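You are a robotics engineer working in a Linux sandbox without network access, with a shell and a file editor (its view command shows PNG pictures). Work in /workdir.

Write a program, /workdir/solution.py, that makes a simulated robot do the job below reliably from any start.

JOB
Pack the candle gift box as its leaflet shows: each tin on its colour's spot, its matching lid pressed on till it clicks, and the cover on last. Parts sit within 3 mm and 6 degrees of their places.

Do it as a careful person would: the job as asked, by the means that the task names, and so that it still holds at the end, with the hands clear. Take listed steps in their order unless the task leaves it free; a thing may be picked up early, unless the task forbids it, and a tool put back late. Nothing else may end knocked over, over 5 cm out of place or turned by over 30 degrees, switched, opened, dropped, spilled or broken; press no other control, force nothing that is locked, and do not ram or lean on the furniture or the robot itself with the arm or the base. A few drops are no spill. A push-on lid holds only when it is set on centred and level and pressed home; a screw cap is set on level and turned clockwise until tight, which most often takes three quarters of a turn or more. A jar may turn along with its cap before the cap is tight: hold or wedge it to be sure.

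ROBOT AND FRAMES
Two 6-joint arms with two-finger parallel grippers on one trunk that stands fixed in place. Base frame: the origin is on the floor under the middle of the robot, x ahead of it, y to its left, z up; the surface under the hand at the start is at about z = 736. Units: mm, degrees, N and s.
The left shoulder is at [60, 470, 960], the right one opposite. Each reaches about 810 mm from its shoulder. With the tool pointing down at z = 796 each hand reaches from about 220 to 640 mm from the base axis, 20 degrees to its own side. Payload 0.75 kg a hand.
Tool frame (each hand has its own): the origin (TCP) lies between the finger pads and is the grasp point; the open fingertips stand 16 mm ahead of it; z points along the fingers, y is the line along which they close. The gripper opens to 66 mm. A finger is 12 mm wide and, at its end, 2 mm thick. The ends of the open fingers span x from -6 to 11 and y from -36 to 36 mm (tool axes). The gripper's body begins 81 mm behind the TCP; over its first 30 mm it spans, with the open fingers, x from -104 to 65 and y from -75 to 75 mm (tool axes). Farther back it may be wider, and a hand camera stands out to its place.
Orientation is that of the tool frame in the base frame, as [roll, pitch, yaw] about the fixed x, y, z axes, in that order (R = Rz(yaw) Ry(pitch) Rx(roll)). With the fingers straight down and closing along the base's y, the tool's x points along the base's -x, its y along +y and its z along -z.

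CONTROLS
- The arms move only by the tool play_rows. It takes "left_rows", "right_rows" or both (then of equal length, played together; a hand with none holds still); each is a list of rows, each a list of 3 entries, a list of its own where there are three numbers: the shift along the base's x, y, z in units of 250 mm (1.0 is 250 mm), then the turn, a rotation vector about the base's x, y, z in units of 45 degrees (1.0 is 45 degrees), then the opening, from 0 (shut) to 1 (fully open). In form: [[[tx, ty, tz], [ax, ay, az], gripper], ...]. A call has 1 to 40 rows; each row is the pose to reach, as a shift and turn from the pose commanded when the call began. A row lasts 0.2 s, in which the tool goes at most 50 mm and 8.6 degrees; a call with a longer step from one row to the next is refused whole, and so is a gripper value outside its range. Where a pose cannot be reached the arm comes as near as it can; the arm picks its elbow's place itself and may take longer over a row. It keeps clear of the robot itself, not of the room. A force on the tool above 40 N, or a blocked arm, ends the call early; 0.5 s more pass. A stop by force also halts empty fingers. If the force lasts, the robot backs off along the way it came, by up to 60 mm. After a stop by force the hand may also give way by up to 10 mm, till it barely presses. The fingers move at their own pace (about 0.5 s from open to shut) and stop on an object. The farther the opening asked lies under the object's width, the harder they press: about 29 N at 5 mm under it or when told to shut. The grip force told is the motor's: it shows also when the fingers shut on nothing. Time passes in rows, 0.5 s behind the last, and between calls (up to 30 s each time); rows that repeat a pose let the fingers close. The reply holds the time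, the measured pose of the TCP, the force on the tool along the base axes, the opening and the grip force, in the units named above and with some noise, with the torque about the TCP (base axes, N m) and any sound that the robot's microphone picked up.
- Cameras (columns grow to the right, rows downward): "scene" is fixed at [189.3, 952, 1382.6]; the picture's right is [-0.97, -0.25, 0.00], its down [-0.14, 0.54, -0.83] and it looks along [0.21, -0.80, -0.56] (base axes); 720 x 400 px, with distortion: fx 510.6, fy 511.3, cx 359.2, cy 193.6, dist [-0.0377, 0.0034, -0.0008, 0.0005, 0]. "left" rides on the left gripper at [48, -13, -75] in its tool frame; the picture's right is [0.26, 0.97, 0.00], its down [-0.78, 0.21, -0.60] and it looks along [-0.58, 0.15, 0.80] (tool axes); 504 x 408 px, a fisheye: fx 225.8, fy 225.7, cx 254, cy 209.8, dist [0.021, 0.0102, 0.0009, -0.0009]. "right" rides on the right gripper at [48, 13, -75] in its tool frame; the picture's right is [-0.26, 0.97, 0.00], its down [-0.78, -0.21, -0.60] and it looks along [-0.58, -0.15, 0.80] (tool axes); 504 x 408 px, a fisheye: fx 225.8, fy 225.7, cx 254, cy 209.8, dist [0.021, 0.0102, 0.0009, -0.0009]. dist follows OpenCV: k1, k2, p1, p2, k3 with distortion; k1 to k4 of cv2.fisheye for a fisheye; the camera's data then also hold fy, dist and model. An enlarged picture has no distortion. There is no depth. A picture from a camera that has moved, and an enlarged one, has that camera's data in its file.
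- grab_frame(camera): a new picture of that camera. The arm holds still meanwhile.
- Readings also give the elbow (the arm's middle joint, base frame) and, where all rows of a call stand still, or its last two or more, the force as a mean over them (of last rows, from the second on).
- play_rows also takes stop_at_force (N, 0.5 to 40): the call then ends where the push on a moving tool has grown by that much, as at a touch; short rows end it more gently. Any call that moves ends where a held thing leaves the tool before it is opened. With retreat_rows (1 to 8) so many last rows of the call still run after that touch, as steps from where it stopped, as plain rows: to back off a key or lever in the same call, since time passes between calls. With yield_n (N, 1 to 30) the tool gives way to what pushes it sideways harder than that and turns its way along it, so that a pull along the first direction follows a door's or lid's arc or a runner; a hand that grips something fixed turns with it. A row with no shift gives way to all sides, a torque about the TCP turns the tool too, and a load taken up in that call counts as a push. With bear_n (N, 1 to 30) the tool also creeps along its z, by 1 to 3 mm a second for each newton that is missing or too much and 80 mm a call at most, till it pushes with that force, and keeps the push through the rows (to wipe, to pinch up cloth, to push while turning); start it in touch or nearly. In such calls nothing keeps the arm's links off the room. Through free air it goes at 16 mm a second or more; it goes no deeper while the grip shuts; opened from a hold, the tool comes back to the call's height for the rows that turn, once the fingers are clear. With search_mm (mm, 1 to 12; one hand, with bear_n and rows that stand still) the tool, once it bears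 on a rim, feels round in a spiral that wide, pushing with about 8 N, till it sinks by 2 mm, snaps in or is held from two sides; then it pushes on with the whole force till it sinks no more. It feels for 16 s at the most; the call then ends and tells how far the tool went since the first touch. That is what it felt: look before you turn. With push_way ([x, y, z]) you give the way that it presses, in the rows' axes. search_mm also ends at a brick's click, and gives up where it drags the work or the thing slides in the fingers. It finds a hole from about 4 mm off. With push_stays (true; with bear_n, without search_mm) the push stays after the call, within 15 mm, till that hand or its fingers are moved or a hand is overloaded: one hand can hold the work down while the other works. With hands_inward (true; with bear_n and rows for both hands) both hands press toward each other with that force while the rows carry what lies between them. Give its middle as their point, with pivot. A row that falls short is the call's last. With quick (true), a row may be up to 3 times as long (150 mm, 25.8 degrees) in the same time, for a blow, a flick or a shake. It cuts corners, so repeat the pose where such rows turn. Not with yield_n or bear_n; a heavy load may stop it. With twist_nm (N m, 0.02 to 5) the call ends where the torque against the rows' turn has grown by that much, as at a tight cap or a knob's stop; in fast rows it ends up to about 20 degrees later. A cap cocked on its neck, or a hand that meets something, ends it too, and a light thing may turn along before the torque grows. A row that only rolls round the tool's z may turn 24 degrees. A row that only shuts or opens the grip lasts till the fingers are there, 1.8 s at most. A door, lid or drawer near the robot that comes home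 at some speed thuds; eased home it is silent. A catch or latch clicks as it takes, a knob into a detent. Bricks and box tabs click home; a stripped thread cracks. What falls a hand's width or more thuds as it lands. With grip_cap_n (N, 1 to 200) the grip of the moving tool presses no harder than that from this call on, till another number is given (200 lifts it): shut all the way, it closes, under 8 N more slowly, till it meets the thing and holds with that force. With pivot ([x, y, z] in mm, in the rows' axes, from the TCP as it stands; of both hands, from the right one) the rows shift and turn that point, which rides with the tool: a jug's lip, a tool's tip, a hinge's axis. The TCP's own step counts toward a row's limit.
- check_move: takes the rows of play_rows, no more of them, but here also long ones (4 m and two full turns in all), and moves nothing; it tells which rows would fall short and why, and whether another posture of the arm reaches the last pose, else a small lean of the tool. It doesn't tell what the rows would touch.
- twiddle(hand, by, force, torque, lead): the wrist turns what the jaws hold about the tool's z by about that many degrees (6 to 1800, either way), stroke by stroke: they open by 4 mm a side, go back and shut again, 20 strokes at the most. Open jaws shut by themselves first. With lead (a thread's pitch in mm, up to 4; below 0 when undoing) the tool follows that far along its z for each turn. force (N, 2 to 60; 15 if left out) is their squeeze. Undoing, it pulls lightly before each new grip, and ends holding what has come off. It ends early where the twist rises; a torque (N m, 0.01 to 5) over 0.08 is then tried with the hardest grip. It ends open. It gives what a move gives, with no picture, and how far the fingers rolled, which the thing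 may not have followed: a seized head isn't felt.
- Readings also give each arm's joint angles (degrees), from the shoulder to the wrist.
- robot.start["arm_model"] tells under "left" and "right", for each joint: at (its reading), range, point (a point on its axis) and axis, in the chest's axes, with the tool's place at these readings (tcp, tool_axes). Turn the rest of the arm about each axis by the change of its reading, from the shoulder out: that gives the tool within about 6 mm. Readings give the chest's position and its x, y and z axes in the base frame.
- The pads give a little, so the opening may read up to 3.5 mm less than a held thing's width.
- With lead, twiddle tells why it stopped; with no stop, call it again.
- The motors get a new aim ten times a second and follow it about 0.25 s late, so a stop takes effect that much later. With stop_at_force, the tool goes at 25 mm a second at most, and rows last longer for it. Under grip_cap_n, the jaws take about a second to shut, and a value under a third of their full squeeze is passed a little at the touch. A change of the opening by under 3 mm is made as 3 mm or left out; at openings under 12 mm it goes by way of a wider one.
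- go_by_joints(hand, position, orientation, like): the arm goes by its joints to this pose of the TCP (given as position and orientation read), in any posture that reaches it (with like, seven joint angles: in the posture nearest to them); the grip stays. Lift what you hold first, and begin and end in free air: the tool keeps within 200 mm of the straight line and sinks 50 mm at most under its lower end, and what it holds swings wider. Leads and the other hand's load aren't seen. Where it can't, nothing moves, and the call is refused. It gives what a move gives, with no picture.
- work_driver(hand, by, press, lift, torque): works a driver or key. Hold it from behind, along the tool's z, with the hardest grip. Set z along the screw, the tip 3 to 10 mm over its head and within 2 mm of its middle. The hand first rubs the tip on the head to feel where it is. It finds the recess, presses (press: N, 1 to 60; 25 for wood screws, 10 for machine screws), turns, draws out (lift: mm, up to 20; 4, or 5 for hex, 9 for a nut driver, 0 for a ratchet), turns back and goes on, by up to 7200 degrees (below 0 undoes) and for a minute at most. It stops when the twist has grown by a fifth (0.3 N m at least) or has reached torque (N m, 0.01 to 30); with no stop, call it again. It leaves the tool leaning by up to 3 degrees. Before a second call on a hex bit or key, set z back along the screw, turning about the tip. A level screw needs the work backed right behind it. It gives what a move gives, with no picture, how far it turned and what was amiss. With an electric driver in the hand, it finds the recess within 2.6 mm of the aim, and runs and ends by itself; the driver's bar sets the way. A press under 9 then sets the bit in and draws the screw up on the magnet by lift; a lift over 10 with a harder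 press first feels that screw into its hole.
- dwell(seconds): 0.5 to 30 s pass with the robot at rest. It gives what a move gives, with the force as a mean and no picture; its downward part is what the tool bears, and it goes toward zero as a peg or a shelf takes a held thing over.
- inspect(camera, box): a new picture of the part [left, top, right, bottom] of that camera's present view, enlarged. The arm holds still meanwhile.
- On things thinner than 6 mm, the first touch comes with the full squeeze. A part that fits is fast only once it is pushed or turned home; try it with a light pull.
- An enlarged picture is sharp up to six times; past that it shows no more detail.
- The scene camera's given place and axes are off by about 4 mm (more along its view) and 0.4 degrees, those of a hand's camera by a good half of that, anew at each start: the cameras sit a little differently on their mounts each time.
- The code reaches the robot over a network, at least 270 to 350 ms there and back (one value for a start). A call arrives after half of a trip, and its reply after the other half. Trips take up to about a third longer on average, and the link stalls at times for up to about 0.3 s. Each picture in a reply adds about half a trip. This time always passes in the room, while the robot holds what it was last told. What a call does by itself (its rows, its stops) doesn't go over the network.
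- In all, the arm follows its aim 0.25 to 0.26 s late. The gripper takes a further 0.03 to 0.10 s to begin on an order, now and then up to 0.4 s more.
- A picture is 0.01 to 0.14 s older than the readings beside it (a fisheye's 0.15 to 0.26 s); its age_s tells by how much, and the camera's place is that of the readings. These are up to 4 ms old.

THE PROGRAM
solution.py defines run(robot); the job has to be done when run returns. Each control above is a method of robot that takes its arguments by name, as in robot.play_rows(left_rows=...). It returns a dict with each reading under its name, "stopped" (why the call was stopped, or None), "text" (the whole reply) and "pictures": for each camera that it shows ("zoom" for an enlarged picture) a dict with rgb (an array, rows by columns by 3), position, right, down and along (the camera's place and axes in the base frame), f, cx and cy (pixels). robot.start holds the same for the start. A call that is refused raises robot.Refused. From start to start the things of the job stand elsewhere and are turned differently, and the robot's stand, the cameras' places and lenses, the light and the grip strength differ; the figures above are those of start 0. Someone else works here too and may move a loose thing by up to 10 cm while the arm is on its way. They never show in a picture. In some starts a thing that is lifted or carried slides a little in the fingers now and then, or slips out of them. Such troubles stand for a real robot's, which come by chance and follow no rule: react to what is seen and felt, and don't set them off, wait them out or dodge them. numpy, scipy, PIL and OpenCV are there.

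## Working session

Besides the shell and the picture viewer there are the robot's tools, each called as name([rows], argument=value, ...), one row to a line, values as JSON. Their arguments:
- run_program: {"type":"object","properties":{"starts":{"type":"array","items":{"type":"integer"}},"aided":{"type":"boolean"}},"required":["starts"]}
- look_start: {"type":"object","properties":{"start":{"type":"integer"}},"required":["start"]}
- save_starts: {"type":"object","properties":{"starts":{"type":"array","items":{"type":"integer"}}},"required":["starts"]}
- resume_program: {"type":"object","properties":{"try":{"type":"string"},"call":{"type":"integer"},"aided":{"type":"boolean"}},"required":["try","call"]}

Start 0 reads:
t: 0.0
left_position: [378.7, 175.1, 972.2]
left_orientation: [179.1, -1.0, 179.8]
left_ft_force: [0.8, -0.4, -0.2]
left_wrist_torque: [0.01, 0.01, -0.02]
left_finger_gap: 66.1
left_gripper_force: 0.1
left_joint angles: [42.8, 16.9, 0.0, 84.1, 0.0, 80.2, 42.5]
left_elbow: [166.0, 372.0, 1230.1]
right_position: [336.0, -108.0, 1024.5]
right_orientation: [-178.8, -0.8, -179.8]
right_ft_force: [-0.1, 0.4, 0.0]
right_wrist_torque: [0.02, 0.0, 0.0]
right_finger_gap: 66.1
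right_gripper_force: 0.0
right_joint angles: [52.7, 20.3, 0.0, 69.0, 0.0, 92.1, 52.4]
right_elbow: [156.9, -342.9, 1221.1]
chest position: [0.1, 0.0, 960.1]
chest axes: [[1.0, 0.0, 0.0], [0.0, 1.0, 0.0], [0.0, 0.0, 1.0]]
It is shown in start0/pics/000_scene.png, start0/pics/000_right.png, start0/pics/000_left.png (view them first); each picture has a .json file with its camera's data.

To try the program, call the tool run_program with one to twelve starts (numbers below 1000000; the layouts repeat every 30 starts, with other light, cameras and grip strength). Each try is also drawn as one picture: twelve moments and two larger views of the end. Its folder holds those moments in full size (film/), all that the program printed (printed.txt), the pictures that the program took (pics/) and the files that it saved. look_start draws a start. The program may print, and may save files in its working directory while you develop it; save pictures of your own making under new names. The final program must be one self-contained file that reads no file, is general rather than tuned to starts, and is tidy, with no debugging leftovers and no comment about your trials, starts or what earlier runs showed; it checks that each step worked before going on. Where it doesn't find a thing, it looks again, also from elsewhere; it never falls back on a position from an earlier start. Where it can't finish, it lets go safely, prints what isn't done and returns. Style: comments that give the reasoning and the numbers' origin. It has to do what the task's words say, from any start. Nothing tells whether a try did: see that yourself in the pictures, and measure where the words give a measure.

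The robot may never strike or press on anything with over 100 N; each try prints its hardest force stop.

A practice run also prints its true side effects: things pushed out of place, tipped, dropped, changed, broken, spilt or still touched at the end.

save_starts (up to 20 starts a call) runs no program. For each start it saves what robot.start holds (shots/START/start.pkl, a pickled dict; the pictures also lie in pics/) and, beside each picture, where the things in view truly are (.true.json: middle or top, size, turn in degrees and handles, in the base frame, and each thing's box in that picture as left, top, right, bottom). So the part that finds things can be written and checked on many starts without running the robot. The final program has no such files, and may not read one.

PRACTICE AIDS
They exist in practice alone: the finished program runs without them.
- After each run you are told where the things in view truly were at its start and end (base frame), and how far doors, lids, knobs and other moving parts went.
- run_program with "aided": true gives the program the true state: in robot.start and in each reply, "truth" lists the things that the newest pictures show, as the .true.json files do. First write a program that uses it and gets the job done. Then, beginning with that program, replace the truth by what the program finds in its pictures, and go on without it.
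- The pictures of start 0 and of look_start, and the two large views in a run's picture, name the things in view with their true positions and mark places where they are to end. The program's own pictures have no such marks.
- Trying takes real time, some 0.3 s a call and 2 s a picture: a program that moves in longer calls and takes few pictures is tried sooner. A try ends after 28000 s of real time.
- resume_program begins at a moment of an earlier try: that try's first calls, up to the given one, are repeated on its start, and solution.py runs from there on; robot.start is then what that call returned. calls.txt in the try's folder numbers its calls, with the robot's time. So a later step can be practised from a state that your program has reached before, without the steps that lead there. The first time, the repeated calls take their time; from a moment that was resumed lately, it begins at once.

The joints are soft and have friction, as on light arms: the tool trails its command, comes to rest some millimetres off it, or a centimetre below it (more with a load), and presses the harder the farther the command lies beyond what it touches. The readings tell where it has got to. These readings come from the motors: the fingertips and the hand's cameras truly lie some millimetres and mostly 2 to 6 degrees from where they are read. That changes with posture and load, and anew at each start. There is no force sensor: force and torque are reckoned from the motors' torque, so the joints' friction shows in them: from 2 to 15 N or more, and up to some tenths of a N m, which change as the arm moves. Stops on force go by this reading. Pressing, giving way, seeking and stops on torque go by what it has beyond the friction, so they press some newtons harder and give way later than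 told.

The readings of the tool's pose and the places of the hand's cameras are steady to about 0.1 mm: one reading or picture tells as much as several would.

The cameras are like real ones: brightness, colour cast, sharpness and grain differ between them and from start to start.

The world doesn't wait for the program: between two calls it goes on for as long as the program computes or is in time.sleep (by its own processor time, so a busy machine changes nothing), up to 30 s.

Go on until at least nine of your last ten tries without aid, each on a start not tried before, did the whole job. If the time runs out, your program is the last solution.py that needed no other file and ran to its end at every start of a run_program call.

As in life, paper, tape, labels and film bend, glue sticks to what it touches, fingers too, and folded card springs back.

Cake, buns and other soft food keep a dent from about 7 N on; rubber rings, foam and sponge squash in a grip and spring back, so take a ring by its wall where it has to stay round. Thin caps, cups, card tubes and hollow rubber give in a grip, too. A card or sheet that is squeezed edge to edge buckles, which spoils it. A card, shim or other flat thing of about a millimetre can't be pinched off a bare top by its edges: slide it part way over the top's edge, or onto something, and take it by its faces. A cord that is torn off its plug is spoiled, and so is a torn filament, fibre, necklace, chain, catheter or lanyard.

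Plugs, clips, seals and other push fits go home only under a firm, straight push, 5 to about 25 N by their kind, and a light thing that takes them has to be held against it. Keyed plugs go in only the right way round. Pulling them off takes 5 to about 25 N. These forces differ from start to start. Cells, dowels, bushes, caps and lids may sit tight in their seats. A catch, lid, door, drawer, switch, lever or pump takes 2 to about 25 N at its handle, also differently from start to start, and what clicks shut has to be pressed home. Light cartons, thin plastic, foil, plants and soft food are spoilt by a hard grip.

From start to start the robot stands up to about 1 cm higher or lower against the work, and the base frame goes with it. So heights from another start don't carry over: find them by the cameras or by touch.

```bash
cd /workdir; ls -laR . | head -50; cat start0/pics/*.json; nproc; python3 -c "import cv2, scipy, numpy; print(cv2.__version__, scipy.__version__, numpy.__version__)"
```

```text
.:
total 16
drwxr-xr-x  4 agent agent 4096 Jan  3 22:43 .
drwxr-xr-x 22 root  root  4096 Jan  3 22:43 ..
drwxr-xr-x  2 agent agent 4096 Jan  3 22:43 pics
drwxr-xr-x  3 agent agent 4096 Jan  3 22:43 start0

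./pics:
total 8
drwxr-xr-x 2 agent agent 4096 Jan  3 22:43 .
drwxr-xr-x 4 agent agent 4096 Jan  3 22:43 ..

./start0:
total 12
drwxr-xr-x 3 agent agent 4096 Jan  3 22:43 .
drwxr-xr-x 4 agent agent 4096 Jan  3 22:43 ..
drwxr-xr-x 2 agent agent 4096 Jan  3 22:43 pics

./start0/pics:
total 1064
drwxr-xr-x 2 agent agent   4096 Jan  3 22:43 .
drwxr-xr-x 3 agent agent   4096 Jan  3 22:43 ..
-rw-r--r-- 1 agent agent    270 Jan  1  1970 000_left.json
-rw-r--r-- 1 agent agent 353588 Jan  1  1970 000_left.png
-rw-r--r-- 1 agent agent    271 Jan  1  1970 000_right.json
-rw-r--r-- 1 agent agent 294117 Jan  1  1970 000_right.png
-rw-r--r-- 1 agent agent    275 Jan  1  1970 000_scene.json
-rw-r--r-- 1 agent agent 414191 Jan  1  1970 000_scene.png
{"position": [331.0, 161.0, 1049.0], "right": [-0.2503, 0.968, 0.0189], "down": [0.7867, 0.1919, 0.5867], "along": [0.5643, 0.1617, -0.8096], "f": 225.8, "cx": 254.0, "cy": 209.8, "fy": 225.7, "dist": [0.021, 0.0102, 0.0009, -0.0009], "model": "fisheye", "age_s": 0.229}{"position": [289.8, -95.1, 1099.4], "right": [0.254, 0.9669, -0.0232], "down": [0.7844, -0.1919, 0.5899], "along": [0.5659, -0.168, -0.8072], "f": 225.8, "cx": 254.0, "cy": 209.8, "fy": 225.7, "dist": [0.021, 0.0102, 0.0009, -0.0009], "model": "fisheye", "age_s": 0.212}{"position": [189.3, 952.0, 1382.6], "right": [-0.9687, -0.2481, 0.0], "down": [-0.1395, 0.5446, -0.827], "along": [0.2052, -0.8011, -0.5622], "f": 510.6, "cx": 359.2, "cy": 193.6, "fy": 511.3, "dist": [-0.0377, 0.0034, -0.0008, 0.0005, 0], "model": "radial", "age_s": 0.065}2
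4.12.0 1.16.1 2.3.5
```

View /workdir/start0/pics/000_scene.png

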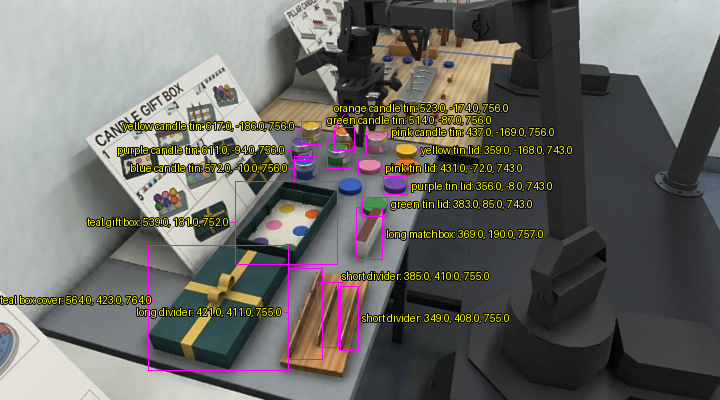

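View /workdir/start0/pics/000_right.png

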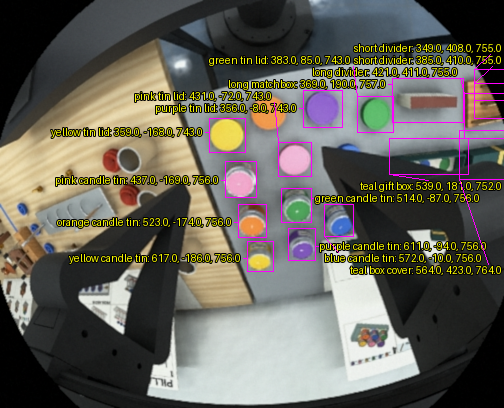

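View /workdir/start0/pics/000_left.png

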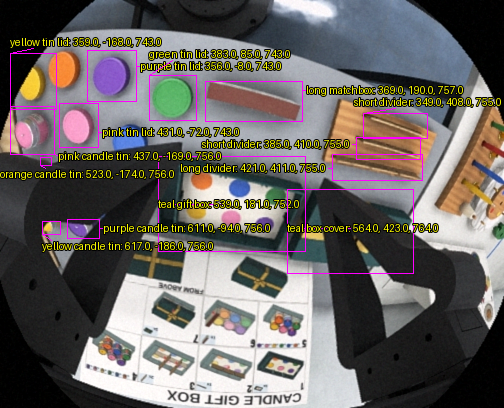

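save_starts(starts=[0,1,2,3,4,5,6,7,8,9,10,11,12,13,14,15,16,17,18,19])

```text
shots/0: start.pkl, pics/000_scene.true.json, pics/000_right.true.json, pics/000_left.true.json
shots/1: start.pkl, pics/000_scene.true.json, pics/000_right.true.json, pics/000_left.true.json
shots/2: start.pkl, pics/000_scene.true.json, pics/000_right.true.json, pics/000_left.true.json
shots/3: start.pkl, pics/000_scene.true.json, pics/000_right.true.json, pics/000_left.true.json
shots/4: start.pkl, pics/000_scene.true.json, pics/000_right.true.json, pics/000_left.true.json
shots/5: start.pkl, pics/000_scene.true.json, pics/000_right.true.json, pics/000_left.true.json
shots/6: start.pkl, pics/000_scene.true.json, pics/000_right.true.json, pics/000_left.true.json
shots/7: start.pkl, pics/000_scene.true.json, pics/000_right.true.json, pics/000_left.true.json
shots/8: start.pkl, pics/000_scene.true.json, pics/000_right.true.json, pics/000_left.true.json
shots/9: start.pkl, pics/000_scene.true.json, pics/000_right.true.json, pics/000_left.true.json
shots/10: start.pkl, pics/000_scene.true.json, pics/000_right.true.json, pics/000_left.true.json
shots/11: start.pkl, pics/000_scene.true.json, pics/000_right.true.json, pics/000_left.true.json
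shots/12: start.pkl, pics/000_scene.true.json, pics/000_right.true.json, pics/000_left.true.json
shots/13: start.pkl, pics/000_scene.true.json, pics/000_right.true.json, pics/000_left.true.json
shots/14: start.pkl, pics/000_scene.true.json, pics/000_right.true.json, pics/000_left.true.json
shots/15: start.pkl, pics/000_scene.true.json, pics/000_right.true.json, pics/000_left.true.json
shots/16: start.pkl, pics/000_scene.true.json, pics/000_right.true.json, pics/000_left.true.json
shots/17: start.pkl, pics/000_scene.true.json, pics/000_right.true.json, pics/000_left.true.json
shots/18: start.pkl, pics/000_scene.true.json, pics/000_right.true.json, pics/000_left.true.json
shots/19: start.pkl, pics/000_scene.true.json, pics/000_right.true.json, pics/000_left.true.json
```

```bash
cd /workdir; cat > solution.py <<'E'
import numpy as np
from PIL import Image
def run(robot):
    s=robot.start
    for k,v in s.items():
        if k!='pictures': print(k,v)
    for i,(c,b) in enumerate([('scene',[80,50,290,280]),('scene',[85,50,200,170]),('scene',[160,50,280,170]),('scene',[110,140,230,260]),('left',[70,240,330,408]),('left',[190,290,320,408]),('left',[70,290,200,408]),('left',[110,230,320,320]),('scene',[140,170,400,380]),('scene',[270,100,430,230])]):
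        r=robot.inspect(camera=c,box=b)
        print(r['text'])
        print({k:(v if k!='rgb' else v.shape) for k,v in r['pictures']['zoom'].items()})
E
```

```text
(no output)
```

run_program(starts=[0], aided=true)

```text
start 0: the program ran to its end; ended at 5 s after 10 calls; force stops 0; side effects: none; picture: runs/002_start0/film.png
truly, at the start (base frame, mm): teal gift box middle [539.0, 181.0, 752.0], turned -95.0 degrees; long divider middle [421.0, 411.0, 755.0], turned -88.0 degrees; short divider middle [385.0, 410.0, 755.0], turned -88.0 degrees; short divider middle [349.0, 408.0, 755.0], turned -88.0 degrees; purple candle tin middle [611.0, -94.0, 756.0], turned -132.0 degrees; pink candle tin middle [437.0, -169.0, 756.0], turned -105.0 degrees; yellow candle tin middle [617.0, -186.0, 756.0], turned -102.0 degrees; green candle tin middle [514.0, -87.0, 756.0], turned -93.0 degrees; blue candle tin middle [572.0, -10.0, 756.0], turned -75.0 degrees; orange candle tin middle [523.0, -174.0, 756.0], turned -47.0 degrees; long matchbox middle [369.0, 190.0, 757.0], turned -94.0 degrees; teal box cover middle [564.0, 423.0, 764.0], turned -92.0 degrees; purple tin lid middle [356.0, -8.0, 743.0], turned -87.0 degrees; pink tin lid middle [431.0, -72.0, 743.0], turned -94.0 degrees; yellow tin lid middle [359.0, -168.0, 743.0], turned -85.0 degrees; green tin lid middle [383.0, 85.0, 743.0], turned -95.0 degrees
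truly, at the end (base frame, mm): teal gift box middle [539.0, 181.0, 752.0], turned -95.0 degrees; long divider middle [421.0, 411.0, 755.0], turned -88.0 degrees; short divider middle [385.0, 410.0, 755.0], turned -88.0 degrees; short divider middle [349.0, 408.0, 755.0], turned -88.0 degrees; purple candle tin middle [611.0, -94.0, 756.0], turned -132.0 degrees; pink candle tin middle [437.0, -169.0, 756.0], turned -105.0 degrees; yellow candle tin middle [617.0, -186.0, 756.0], turned -102.0 degrees; green candle tin middle [514.0, -87.0, 756.0], turned -93.0 degrees; blue candle tin middle [572.0, -10.0, 756.0], turned -75.0 degrees; orange candle tin middle [523.0, -174.0, 756.0], turned -47.0 degrees; long matchbox middle [369.0, 190.0, 757.0], turned -94.0 degrees; teal box cover middle [564.0, 423.0, 764.0], turned -92.0 degrees; purple tin lid middle [356.0, -8.0, 743.0], turned -87.0 degrees; pink tin lid middle [431.0, -72.0, 743.0], turned -94.0 degrees; yellow tin lid middle [359.0, -168.0, 743.0], turned -85.0 degrees; green tin lid middle [383.0, 85.0, 743.0], turned -95.0 degrees
-0.8011, -0.5622]), 'f': 1672.8, 'cx': 1077.5, 'cy': 475.9, 'age_s': 0.11, 'rgb': (399, 720, 3)}
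3.29 times; it has an f, cx and cy of its own
{'position': array([ 189.3,  952. , 1382.6]), 'right': array([-0.9687, -0.2481,  0.    ]), 'down': array([-0.1395,  0.5446, -0.827 ]), 'along': array([ 0.2052, -0.8011, -0.5622]), 'f': 1682.4, 'cx': 821.7, 'cy': 476.1, 'age_s': 0.068, 'rgb': (399, 720, 3)}
3.29 times; it has an f, cx and cy of its own
{'position': array([ 189.3,  952. , 1382.6]), 'right': array([-0.9687, -0.2481,  0.    ]), 'down': array([-0.1395,  0.5446, -0.827 ]), 'along': array([ 0.2052, -0.8011, -0.5622]), 'f': 1681.2, 'cx': 987.9, 'cy': 177.5, 'age_s': 0.11, 'rgb': (399, 720, 3)}
0.85 times; it has an f, cx and cy of its own
{'position': array([ 330.5,  161.2, 1049.2]), 'right': array([-0.2503,  0.968 ,  0.0214]), 'down': array([0.7887, 0.1909, 0.5843]), 'along': array([ 0.5615,  0.1631, -0.8112]), 'f': 193.0, 'cx': 413.6, 'cy': 90.0, 'age_s': 0.225, 'rgb': (504, 504, 3)}
2.67 times; it has an f, cx and cy of its own
{'position': array([ 330.5,  161.2, 1049.2]), 'right': array([-0.2503,  0.968 ,  0.0214]), 'down': array([0.7887, 0.1909, 0.5843]), 'along': array([ 0.5615,  0.1631, -0.8112]), 'f': 603.5, 'cx': 247.8, 'cy': -223.3, 'age_s': 0.223, 'rgb': (504, 504, 3)}
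1.18 times; it has an f, cx and cy of its own
{'position': array([ 330.5,  161.2, 1049.2]), 'right': array([-0.2503,  0.968 ,  0.0214]), 'down': array([0.7887, 0.1909, 0.5843]), 'along': array([ 0.5615,  0.1631, -0.8112]), 'f': 266.5, 'cx': 571.4, 'cy': -67.8, 'age_s': 0.232, 'rgb': (504, 504, 3)}
1.98 times; it has an f, cx and cy of its own
{'position': array([ 330.5,  161.2, 1049.2]), 'right': array([-0.2503,  0.968 ,  0.0214]), 'down': array([0.7887, 0.1909, 0.5843]), 'along': array([ 0.5615,  0.1631, -0.8112]), 'f': 447.4, 'cx': 358.1, 'cy': 94.4, 'age_s': 0.23, 'rgb': (504, 504, 3)}
1.88 times; it has an f, cx and cy of its own
{'position': array([ 189.3,  952. , 1382.6]), 'right': array([-0.9687, -0.2481,  0.    ]), 'down': array([-0.1395,  0.5446, -0.827 ]), 'along': array([ 0.2052, -0.8011, -0.5622]), 'f': 958.4, 'cx': 529.9, 'cy': 44.3, 'age_s': 0.108, 'rgb': (399, 720, 3)}
3.06 times; it has an f, cx and cy of its own
{'position': array([ 189.3,  952. , 1382.6]), 'right': array([-0.9687, -0.2481,  0.    ]), 'down': array([-0.1395,  0.5446, -0.827 ]), 'along': array([ 0.2052, -0.8011, -0.5622]), 'f': 1564.1, 'cx': 388.2, 'cy': 286.9, 'age_s': 0.093, 'rgb': (399, 720, 3)}
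```

```bash
cd /workdir; ls -R runs/002_start0 shots/0; head -c 9000 runs/002_start0/printed.txt; echo; cat shots/0/pics/000_scene.true.json
```

```text
runs/002_start0:
calls.txt
film
film.png
pics
printed.txt
solution.py

runs/002_start0/film:
00_0s.png
01_0s.png
02_0s.png
03_0s.png
04_0s.png
05_0s.png
06_5s.png
07_5s.png
08_5s.png
09_5s.png
10_5s.png
11_5s.png

runs/002_start0/pics:
000_left.json
000_left.png
000_right.json
000_right.png
000_scene.json
000_scene.png
001_zoom.json
001_zoom.png
002_zoom.json
002_zoom.png
003_zoom.json
003_zoom.png
004_zoom.json
004_zoom.png
005_zoom.json
005_zoom.png
006_zoom.json
006_zoom.png
007_zoom.json
007_zoom.png
008_zoom.json
008_zoom.png
009_zoom.json
009_zoom.png
010_zoom.json
010_zoom.png

shots/0:
pics
start.pkl

shots/0/pics:
000_left.json
000_left.png
000_left.true.json
000_right.json
000_right.png
000_right.true.json
000_scene.json
000_scene.png
000_scene.true.json
stopped None
text t: 0.0
left_position: [378.7, 175.1, 972.2]
left_orientation: [179.1, -1.0, 179.8]
left_ft_force: [0.8, -0.4, -0.2]
left_wrist_torque: [0.01, 0.01, -0.02]
left_finger_gap: 66.1
left_gripper_force: 0.1
left_joint angles: [42.8, 16.9, 0.0, 84.1, 0.0, 80.2, 42.5]
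left_elbow: [166.0, 372.0, 1230.1]
right_position: [336.0, -108.0, 1024.5]
right_orientation: [-178.8, -0.8, -179.8]
right_ft_force: [-0.1, 0.4, 0.0]
right_wrist_torque: [0.02, 0.0, 0.0]
right_finger_gap: 66.1
right_gripper_force: 0.0
right_joint angles: [52.7, 20.3, 0.0, 69.0, 0.0, 92.1, 52.4]
right_elbow: [156.9, -342.9, 1221.1]
chest position: [0.1, 0.0, 960.1]
chest axes: [[1.0, 0.0, 0.0], [0.0, 1.0, 0.0], [0.0, 0.0, 1.0]]
t 0.0
left_position [378.7, 175.1, 972.2]
left_orientation [179.1, -1.0, 179.8]
left_ft_force [0.8, -0.4, -0.2]
left_wrist_torque [0.01, 0.01, -0.02]
left_finger_gap 66.1
left_gripper_force 0.1
left_joint angles [42.8, 16.9, 0.0, 84.1, 0.0, 80.2, 42.5]
left_elbow [166.0, 372.0, 1230.1]
right_position [336.0, -108.0, 1024.5]
right_orientation [-178.8, -0.8, -179.8]
right_ft_force [-0.1, 0.4, 0.0]
right_wrist_torque [0.02, 0.0, 0.0]
right_finger_gap 66.1
right_gripper_force 0.0
right_joint angles [52.7, 20.3, 0.0, 69.0, 0.0, 92.1, 52.4]
right_elbow [156.9, -342.9, 1221.1]
chest position [0.1, 0.0, 960.1]
chest axes [[1.0, 0.0, 0.0], [0.0, 1.0, 0.0], [0.0, 0.0, 1.0]]
truth [{'name': 'teal gift box', 'centre': [539.0, 181.0, 752.0], 'size': [212.0, 125.0, 33.0], 'yaw': -95.0, 'tilt': 0, 'foot_top_z': [736.0, 769.0]}, {'name': 'long divider', 'centre': [421.0, 411.0, 755.0], 'size': [177.0, 3.0, 28.0], 'yaw': -88.0, 'tilt': 0, 'foot_top_z': [741.0, 769.0]}, {'name': 'short divider', 'centre': [385.0, 410.0, 755.0], 'size': [117.0, 3.0, 28.0], 'yaw': -88.0, 'tilt': 0, 'foot_top_z': [741.0, 769.0]}, {'name': 'short divider', 'centre': [349.0, 408.0, 755.0], 'size': [117.0, 3.0, 28.0], 'yaw': -88.0, 'tilt': 0, 'foot_top_z': [741.0, 769.0]}, {'name': 'purple candle tin', 'centre': [611.0, -94.0, 756.0], 'size': [52.0, 52.0, 42.0], 'yaw': -132.0, 'tilt': 0,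 'foot_top_z': [736.0, 777.0]}, {'name': 'pink candle tin', 'centre': [437.0, -169.0, 756.0], 'size': [52.0, 52.0, 42.0], 'yaw': -105.0, 'tilt': 0, 'foot_top_z': [736.0, 777.0]}, {'name': 'yellow candle tin', 'centre': [617.0, -186.0, 756.0], 'size': [52.0, 52.0, 42.0], 'yaw': -102.0, 'tilt': 0, 'foot_top_z': [736.0, 777.0]}, {'name': 'green candle tin', 'centre': [514.0, -87.0, 756.0], 'size': [52.0, 52.0, 42.0], 'yaw': -93.0, 'tilt': 0, 'foot_top_z': [736.0, 777.0]}, {'name': 'blue candle tin', 'centre': [572.0, -10.0, 756.0], 'size': [52.0, 52.0, 42.0], 'yaw': -75.0, 'tilt': 0, 'foot_top_z': [736.0, 777.0]}, {'name': 'orange candle tin', 'centre': [523.0, -174.0, 756.0], 'size': [52.0, 52.0, 42.0], 'yaw': -47.0, 'tilt': 0, 'foot_top_z': [736.0, 777.0]}, {'name': 'long matchbox', 'centre': [369.0, 190.0, 757.0], 'size': [110.0, 20.0, 42.0], 'yaw': -94.0, 'tilt': 0, 'foot_top_z': [736.0, 778.0]}, {'name': 'teal box cover', 'centre': [564.0, 423.0, 764.0], 'size': [221.0, 134.0, 57.0], 'yaw': -92.0, 'tilt': 0, 'foot_top_z': [736.0, 793.0]}, {'name': 'purple tin lid', 'centre': [356.0, -8.0, 743.0], 'size': [54.0, 52.0, 14.0], 'yaw': -87.0, 'tilt': 0, 'foot_top_z': [736.0, 750.0]}, {'name': 'pink tin lid', 'centre': [431.0, -72.0, 743.0], 'size': [54.0, 52.0, 14.0], 'yaw': -94.0, 'tilt': 0, 'foot_top_z': [736.0, 750.0]}, {'name': 'yellow tin lid', 'centre': [359.0, -168.0, 743.0], 'size': [54.0, 52.0, 14.0], 'yaw': -85.0, 'tilt': 0, 'foot_top_z': [736.0, 750.0]}, {'name': 'green tin lid', 'centre': [383.0, 85.0, 743.0], 'size': [54.0, 52.0, 14.0], 'yaw': -95.0, 'tilt': 0, 'foot_top_z': [736.0, 750.0]}]
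arm_model {'left': {'at': [42.78, 16.95, 0.0, 84.14, 0.04, 80.24, 42.49], 'range': [[-175.0, 175.0], [-104.0, 70.0], [0.0, 0.0], [2.0, 178.0], [-175.0, 175.0], [-105.0, 126.0], [-175.0, 175.0]], 'point': [[60.0, 470.0, -48.1], [60.0, 470.0, 0.0], [60.0, 470.0, 0.0], [166.0, 371.9, 269.6], [310.0, 238.6, 231.1], [382.1, 171.9, 211.9], [380.2, 173.5, 107.2]], 'axis': [[0.0, 0.0, -1.0], [0.6792, 0.7339, 0.0], [0.0, 0.0, 0.0], [0.6792, 0.7339, 0.0], [-0.7202, 0.6665, 0.1923], [0.6791, 0.734, -0.0008], [0.0176, -0.0152, 0.9997]], 'slides': [False, False, False, False, False, False, False], 'tcp': [378.6, 175.0, 12.2], 'tool_axes': [[-0.9999, 0.004, 0.0168], [0.0042, 0.9999, 0.0151], [-0.0168, 0.0152, -0.9997]]}, 'right': {'at': [52.71, 20.34, 0.0, 68.95, -0.02, 92.15, 52.44], 'range': [[-175.0, 175.0], [-104.0, 70.0], [0.0, 0.0], [2.0, 178.0], [-175.0, 175.0], [-105.0, 126.0], [-175.0, 175.0]], 'point': [[60.0, -470.0, -48.0], [60.0, -470.0, 0.0], [60.0, -470.0, 0.0], [157.0, -342.6, 260.6], [278.2, -183.5, 263.0], [338.7, -103.9, 264.3], [337.2, -106.1, 159.6]], 'axis': [[0.0, 0.0, 1.0], [-0.7956, 0.6058, 0.0], [0.0, 0.0, 0.0], [-0.7956, 0.6058, 0.0], [0.6058, 0.7955, 0.0123], [-0.7956, 0.6058, -0.0003], [-0.015, -0.0202, -0.9997]], 'slides': [False, False, False, False, False, False, False], 'tcp': [335.8, -108.0, 64.6], 'tool_axes': [[-0.9999, -0.0037, 0.0143], [-0.004, 0.9998, -0.0201], [-0.0142, -0.0202, -0.9997]]}}
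1.71 times; it has an f, cx and cy of its own
{'position': array([ 189.3,  952. , 1382.6]), 'right': array([-0.9687, -0.2481,  0.    ]), 'down': array([-0.1395,  0.5446, -0.827 ]), 'along': array([ 0.2052, -0.8011, -0.5622]), 'f': 873.9, 'cx': 661.5, 'cy': 248.6, 'age_s': 0.095, 'rgb': (399, 720, 3)}
3.28 times; it has an f, cx and cy of its own
{'position': array([ 189.3,  952. , 1382.6]), 'right': array([-0.9687, -0.2481,  0.    ]), 'down': array([-0.1395,  0.5446, -0.827 ]), 'along': array([ 0.2052, -0.8011, -0.5622]), 'f': 1672.8, 'cx': 1077.5, 'cy': 475.9, 'age_s': 0.11, 'rgb': (399, 720, 3)}
3.29 times; it has an f, cx and cy of its own
{'position': array([ 189.3,  952. , 1382.6]), 'right': array([-0.9687, -0.2481,  0.    ]), 'down': array([-0.1395,  0.5446, -0.827 ]), 'along': array([ 0.2052, -0.8011, -0.5622]), 'f': 1682.4, 'cx': 821.7, 'cy': 476.1, 'age_s': 0.068, 'rgb': (399, 720, 3)}
3.29 times; it has an f, cx and cy of its own
{'position': array([ 189.3,  952. , 1382.6]), 'right': array([-0.9687, -0.2481,  0.    ]), 'down': array([-0.1395,  0.5446, -0.827 ]), 'along': array([ 0.2052, -0.8011, -0.5622]), 'f': 1681.2, 'cx': 987.9, 'cy': 177.5, 'age_s': 0.11, 'rgb': (399, 720, 3)}
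0.85 times; it has an f, cx and cy of its own
{'position': array([ 330.5,  161.2, 1049.2]), 'right': array([-0.2503,  0.968 ,  0.0214]), 'down': array([0.7887, 0.1909, 0.5843]), 'along': array([ 0.5615,  0.1631, -0.8112]), 'f': 193.0, 'cx': 413.6, 'cy': 90.0, 'age_s': 0.225, 'rgb': (504, 504, 3)}
2.67 times; it has an f, cx and cy of its own
{'position': array([ 330.5,  161.2, 1049.2]), 'right': array([-0.2503,  0.968 ,  0.0214]), 'down': array([0.7887, 0.1909, 0.5843]), 'along': array([ 0.5615,  0.1631, -0.8112]), 'f': 603.5, 'cx': 247.8, 'cy': -223.3, 'age_s': 0.223, 'rgb': (504, 504, 3)}
1.18 times; it has an f, cx and cy of its own
{'position': array([ 330.5,  161.2, 1049.2]), 'right': array([-0.2503,  0.968 ,  0.0214]), 'down': array([0.7887, 0.1909, 0.5843]), 'along': array([ 0.5615,  0.1631, -0.8112]), 'f': 266.5, 'cx': 571.4, 'cy': -67.8, 'age_s': 0.232, 'rgb': (504, 504, 3)}
1.98 times; it has an f, cx and cy of its own
{'position': array([ 330.5,  161.2, 1049.2]), 'right': array([-0.2503,  0.968 ,  0.0214]), 'down': array([0.7887, 0.1909, 0.5843]), 'along': array([ 0.5615,  0.1631, -0.8112]), 'f': 447.4, 'cx': 358.1, 'cy': 94.4, 'age_s': 0.23, 'rgb': (504, 504, 3)}
1.88 times; it has an f, cx and cy of its own
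{'position': array([ 189.3,  952. , 1382.6]), 'right': array([-0.9687, -0.2481,  0.    ]), 'down': array([-0.1395,  0.5446, -0.827 ]), 'along': array([ 0.2052, -0.8011, -0.5622]), 'f': 958.4, 'cx': 529.9, 'cy': 44.3, 'age_s': 0.108, 'rgb': (399, 720, 3)}
3.06 times; it has an f, cx and cy of its own
{'position': array([ 189.3,  952. , 1382.6]), 'right': array([-0.9687, -0.2481,  0.    ]), 'down': array([-0.1395,  0.5446, -0.827 ]), 'along': array([ 0.2052, -0.8011, -0.5622]), 'f': 1564.1, 'cx': 388.2, 'cy': 286.9, 'age_s': 0.093, 'rgb': (399, 720, 3)}

{"time_s": 0.0, "things": [{"name": "teal gift box", "centre": [539.0, 181.0, 752.0], "size": [212.0, 125.0, 33.0], "yaw": -95.0, "tilt": 0, "foot_top_z": [736.0, 769.0], "box": [235, 181, 337, 264]}, {"name": "long divider", "centre": [421.0, 411.0, 755.0], "size": [177.0, 3.0, 28.0], "yaw": -88.0, "tilt": 0, "foot_top_z": [741.0, 769.0], "box": [288, 268, 322, 359]}, {"name": "short divider", "centre": [385.0, 410.0, 755.0], "size": [117.0, 3.0, 28.0], "yaw": -88.0, "tilt": 0, "foot_top_z": [741.0, 769.0], "box": [317, 282, 338, 347]}, {"name": "short divider", "centre": [349.0, 408.0, 755.0], "size": [117.0, 3.0, 28.0], "yaw": -88.0, "tilt": 0, "foot_top_z": [741.0, 769.0], "box": [340, 286, 358, 350]}, {"name": "purple candle tin", "centre": [611.0, -94.0, 756.0], "size": [52.0, 52.0, 42.0], "yaw": -132.0, "tilt": 0, "foot_top_z": [736.0, 777.0], "box": [291, 137, 313, 160]}, {"name": "pink candle tin", "centre": [437.0, -169.0, 756.0], "size": [52.0, 52.0, 42.0], "yaw": -105.0, "tilt": 0, "foot_top_z": [736.0, 777.0], "box": [366, 131, 387, 155]}, {"name": "yellow candle tin", "centre": [617.0, -186.0, 756.0], "size": [52.0, 52.0, 42.0], "yaw": -102.0, "tilt": 0, "foot_top_z": [736.0, 777.0], "box": [301, 121, 321, 144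]}, {"name": "green candle tin", "centre": [514.0, -87.0, 756.0], "size": [52.0, 52.0, 42.0], "yaw": -93.0, "tilt": 0, "foot_top_z": [736.0, 777.0], "box": [327, 143, 349, 168]}, {"name": "blue candle tin", "centre": [572.0, -10.0, 756.0], "size": [52.0, 52.0, 42.0], "yaw": -75.0, "tilt": 0, "foot_top_z": [736.0, 777.0], "box": [294, 156, 317, 181]}, {"name": "orange candle tin", "centre": [523.0, -174.0, 756.0], "size": [52.0, 52.0, 42.0], "yaw": -47.0, "tilt": 0, "foot_top_z": [736.0, 777.0], "box": [334, 127, 354, 150]}, {"name": "long matchbox", "centre": [369.0, 190.0, 757.0], "size": [110.0, 20.0, 42.0], "yaw": -94.0, "tilt": 0, "foot_top_z": [736.0, 778.0], "box": [356, 207, 382, 259]}, {"name": "teal box cover", "centre": [564.0, 423.0, 764.0], "size": [221.0, 134.0, 57.0], "yaw": -92.0, "tilt": 0, "foot_top_z": [736.0, 793.0], "box": [148, 245, 288, 370]}, {"name": "purple tin lid", "centre": [356.0, -8.0, 743.0], "size": [54.0, 52.0, 14.0], "yaw": -87.0, "tilt": 0, "foot_top_z": [736.0, 750.0], "box": [383, 176, 407, 194]}, {"name": "pink tin lid", "centre": [431.0, -72.0, 743.0], "size": [54.0, 52.0, 14.0], "yaw": -94.0, "tilt": 0, "foot_top_z": [736.0, 750.0], "box": [358, 159, 381, 175]}, {"name": "yellow tin lid", "centre": [359.0, -168.0, 743.0], "size": [54.0, 52.0, 14.0], "yaw": -85.0, "tilt": 0, "foot_top_z": [736.0, 750.0], "box": [395, 143, 417, 159]}, {"name": "green tin lid", "centre": [383.0, 85.0, 743.0], "size": [54.0, 52.0, 14.0], "yaw": -95.0, "tilt": 0, "foot_top_z": [736.0, 750.0], "box": [362, 197, 387, 216]}]}
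```

View /workdir/runs/002_start0/film.png

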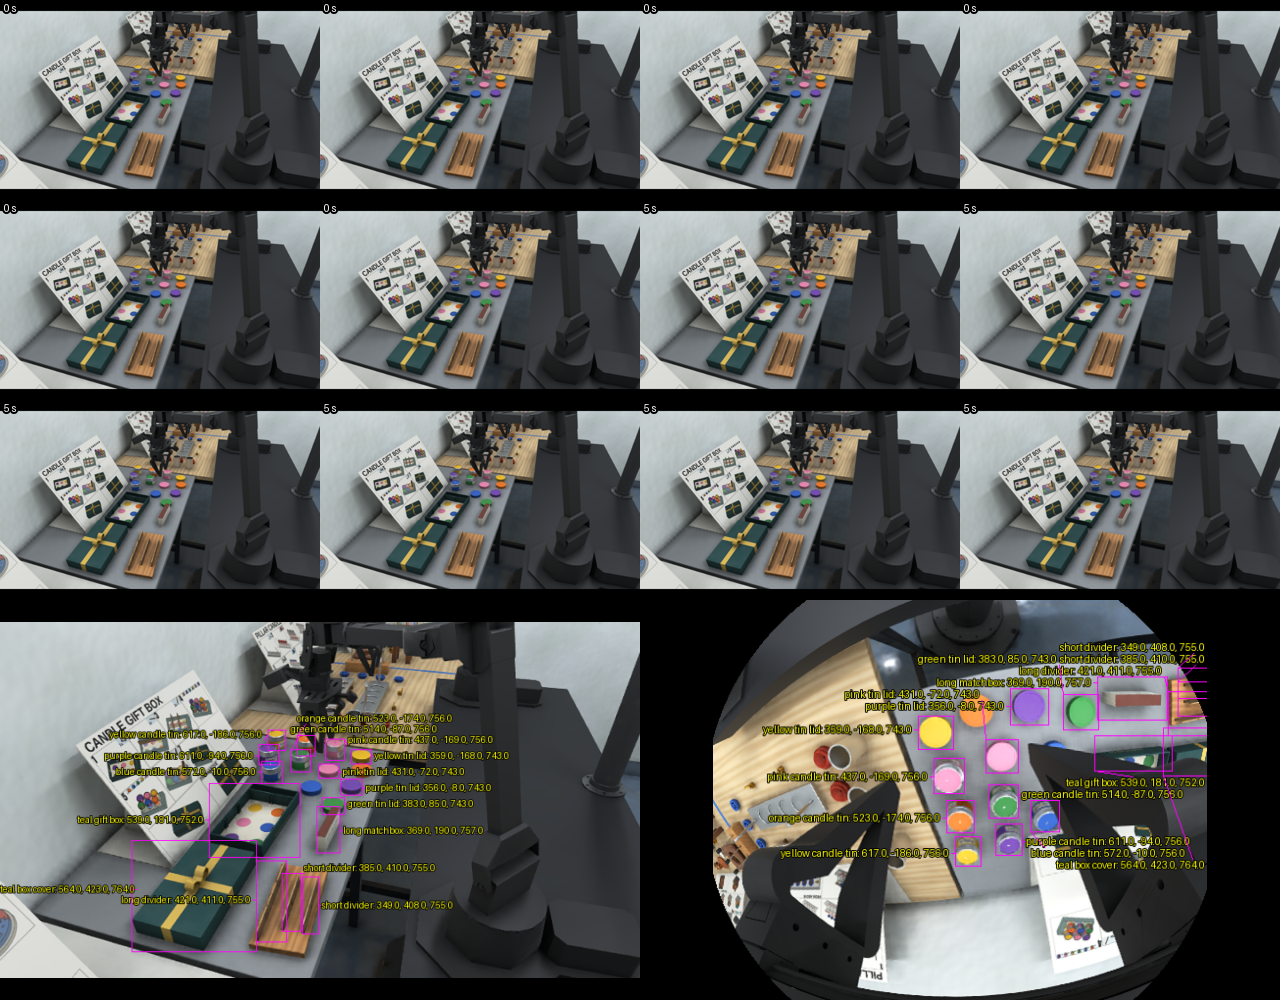

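```bash
cd /workdir; mkdir -p tmp; cat > mont.py <<'E'
import sys
from PIL import Image
def mont(files,out,cols,rot=0,scale=1):
    ims=[Image.open(f).convert('RGB') if isinstance(f,str) else Image.fromarray(f) for f in files]
    if rot: ims=[i.rotate(rot,expand=True) for i in ims]
    if scale!=1: ims=[i.resize((int(i.width*scale),int(i.height*scale)),Image.LANCZOS) for i in ims]
    w=max(i.width for i in ims);h=max(i.height for i in ims)
    rows=(len(ims)+cols-1)//cols
    M=Image.new('RGB',(w*cols,h*rows))
    for k,i in enumerate(ims): M.paste(i,(k%cols*w,k//cols*h))
    M.save(out)
if __name__=='__main__':
    mont(sys.argv[5:],sys.argv[1],int(sys.argv[2]),int(sys.argv[3]),float(sys.argv[4]))
E
P=runs/002_start0/pics; python3 mont.py tmp/a.png 2 0 1 $P/001_zoom.png $P/002_zoom.png $P/003_zoom.png $P/004_zoom.png $P/009_zoom.png $P/010_zoom.png;  python3 mont.py tmp/b.png 2 180 1.3 $P/005_zoom.png $P/006_zoom.png $P/007_zoom.png $P/008_zoom.png; python3 mont.py tmp/c.png 3 0 0.8 shots/{1,2,3,4,5,6,7,8,9,10,11,12}/pics/000_scene.png
```

```text
(no output)
```

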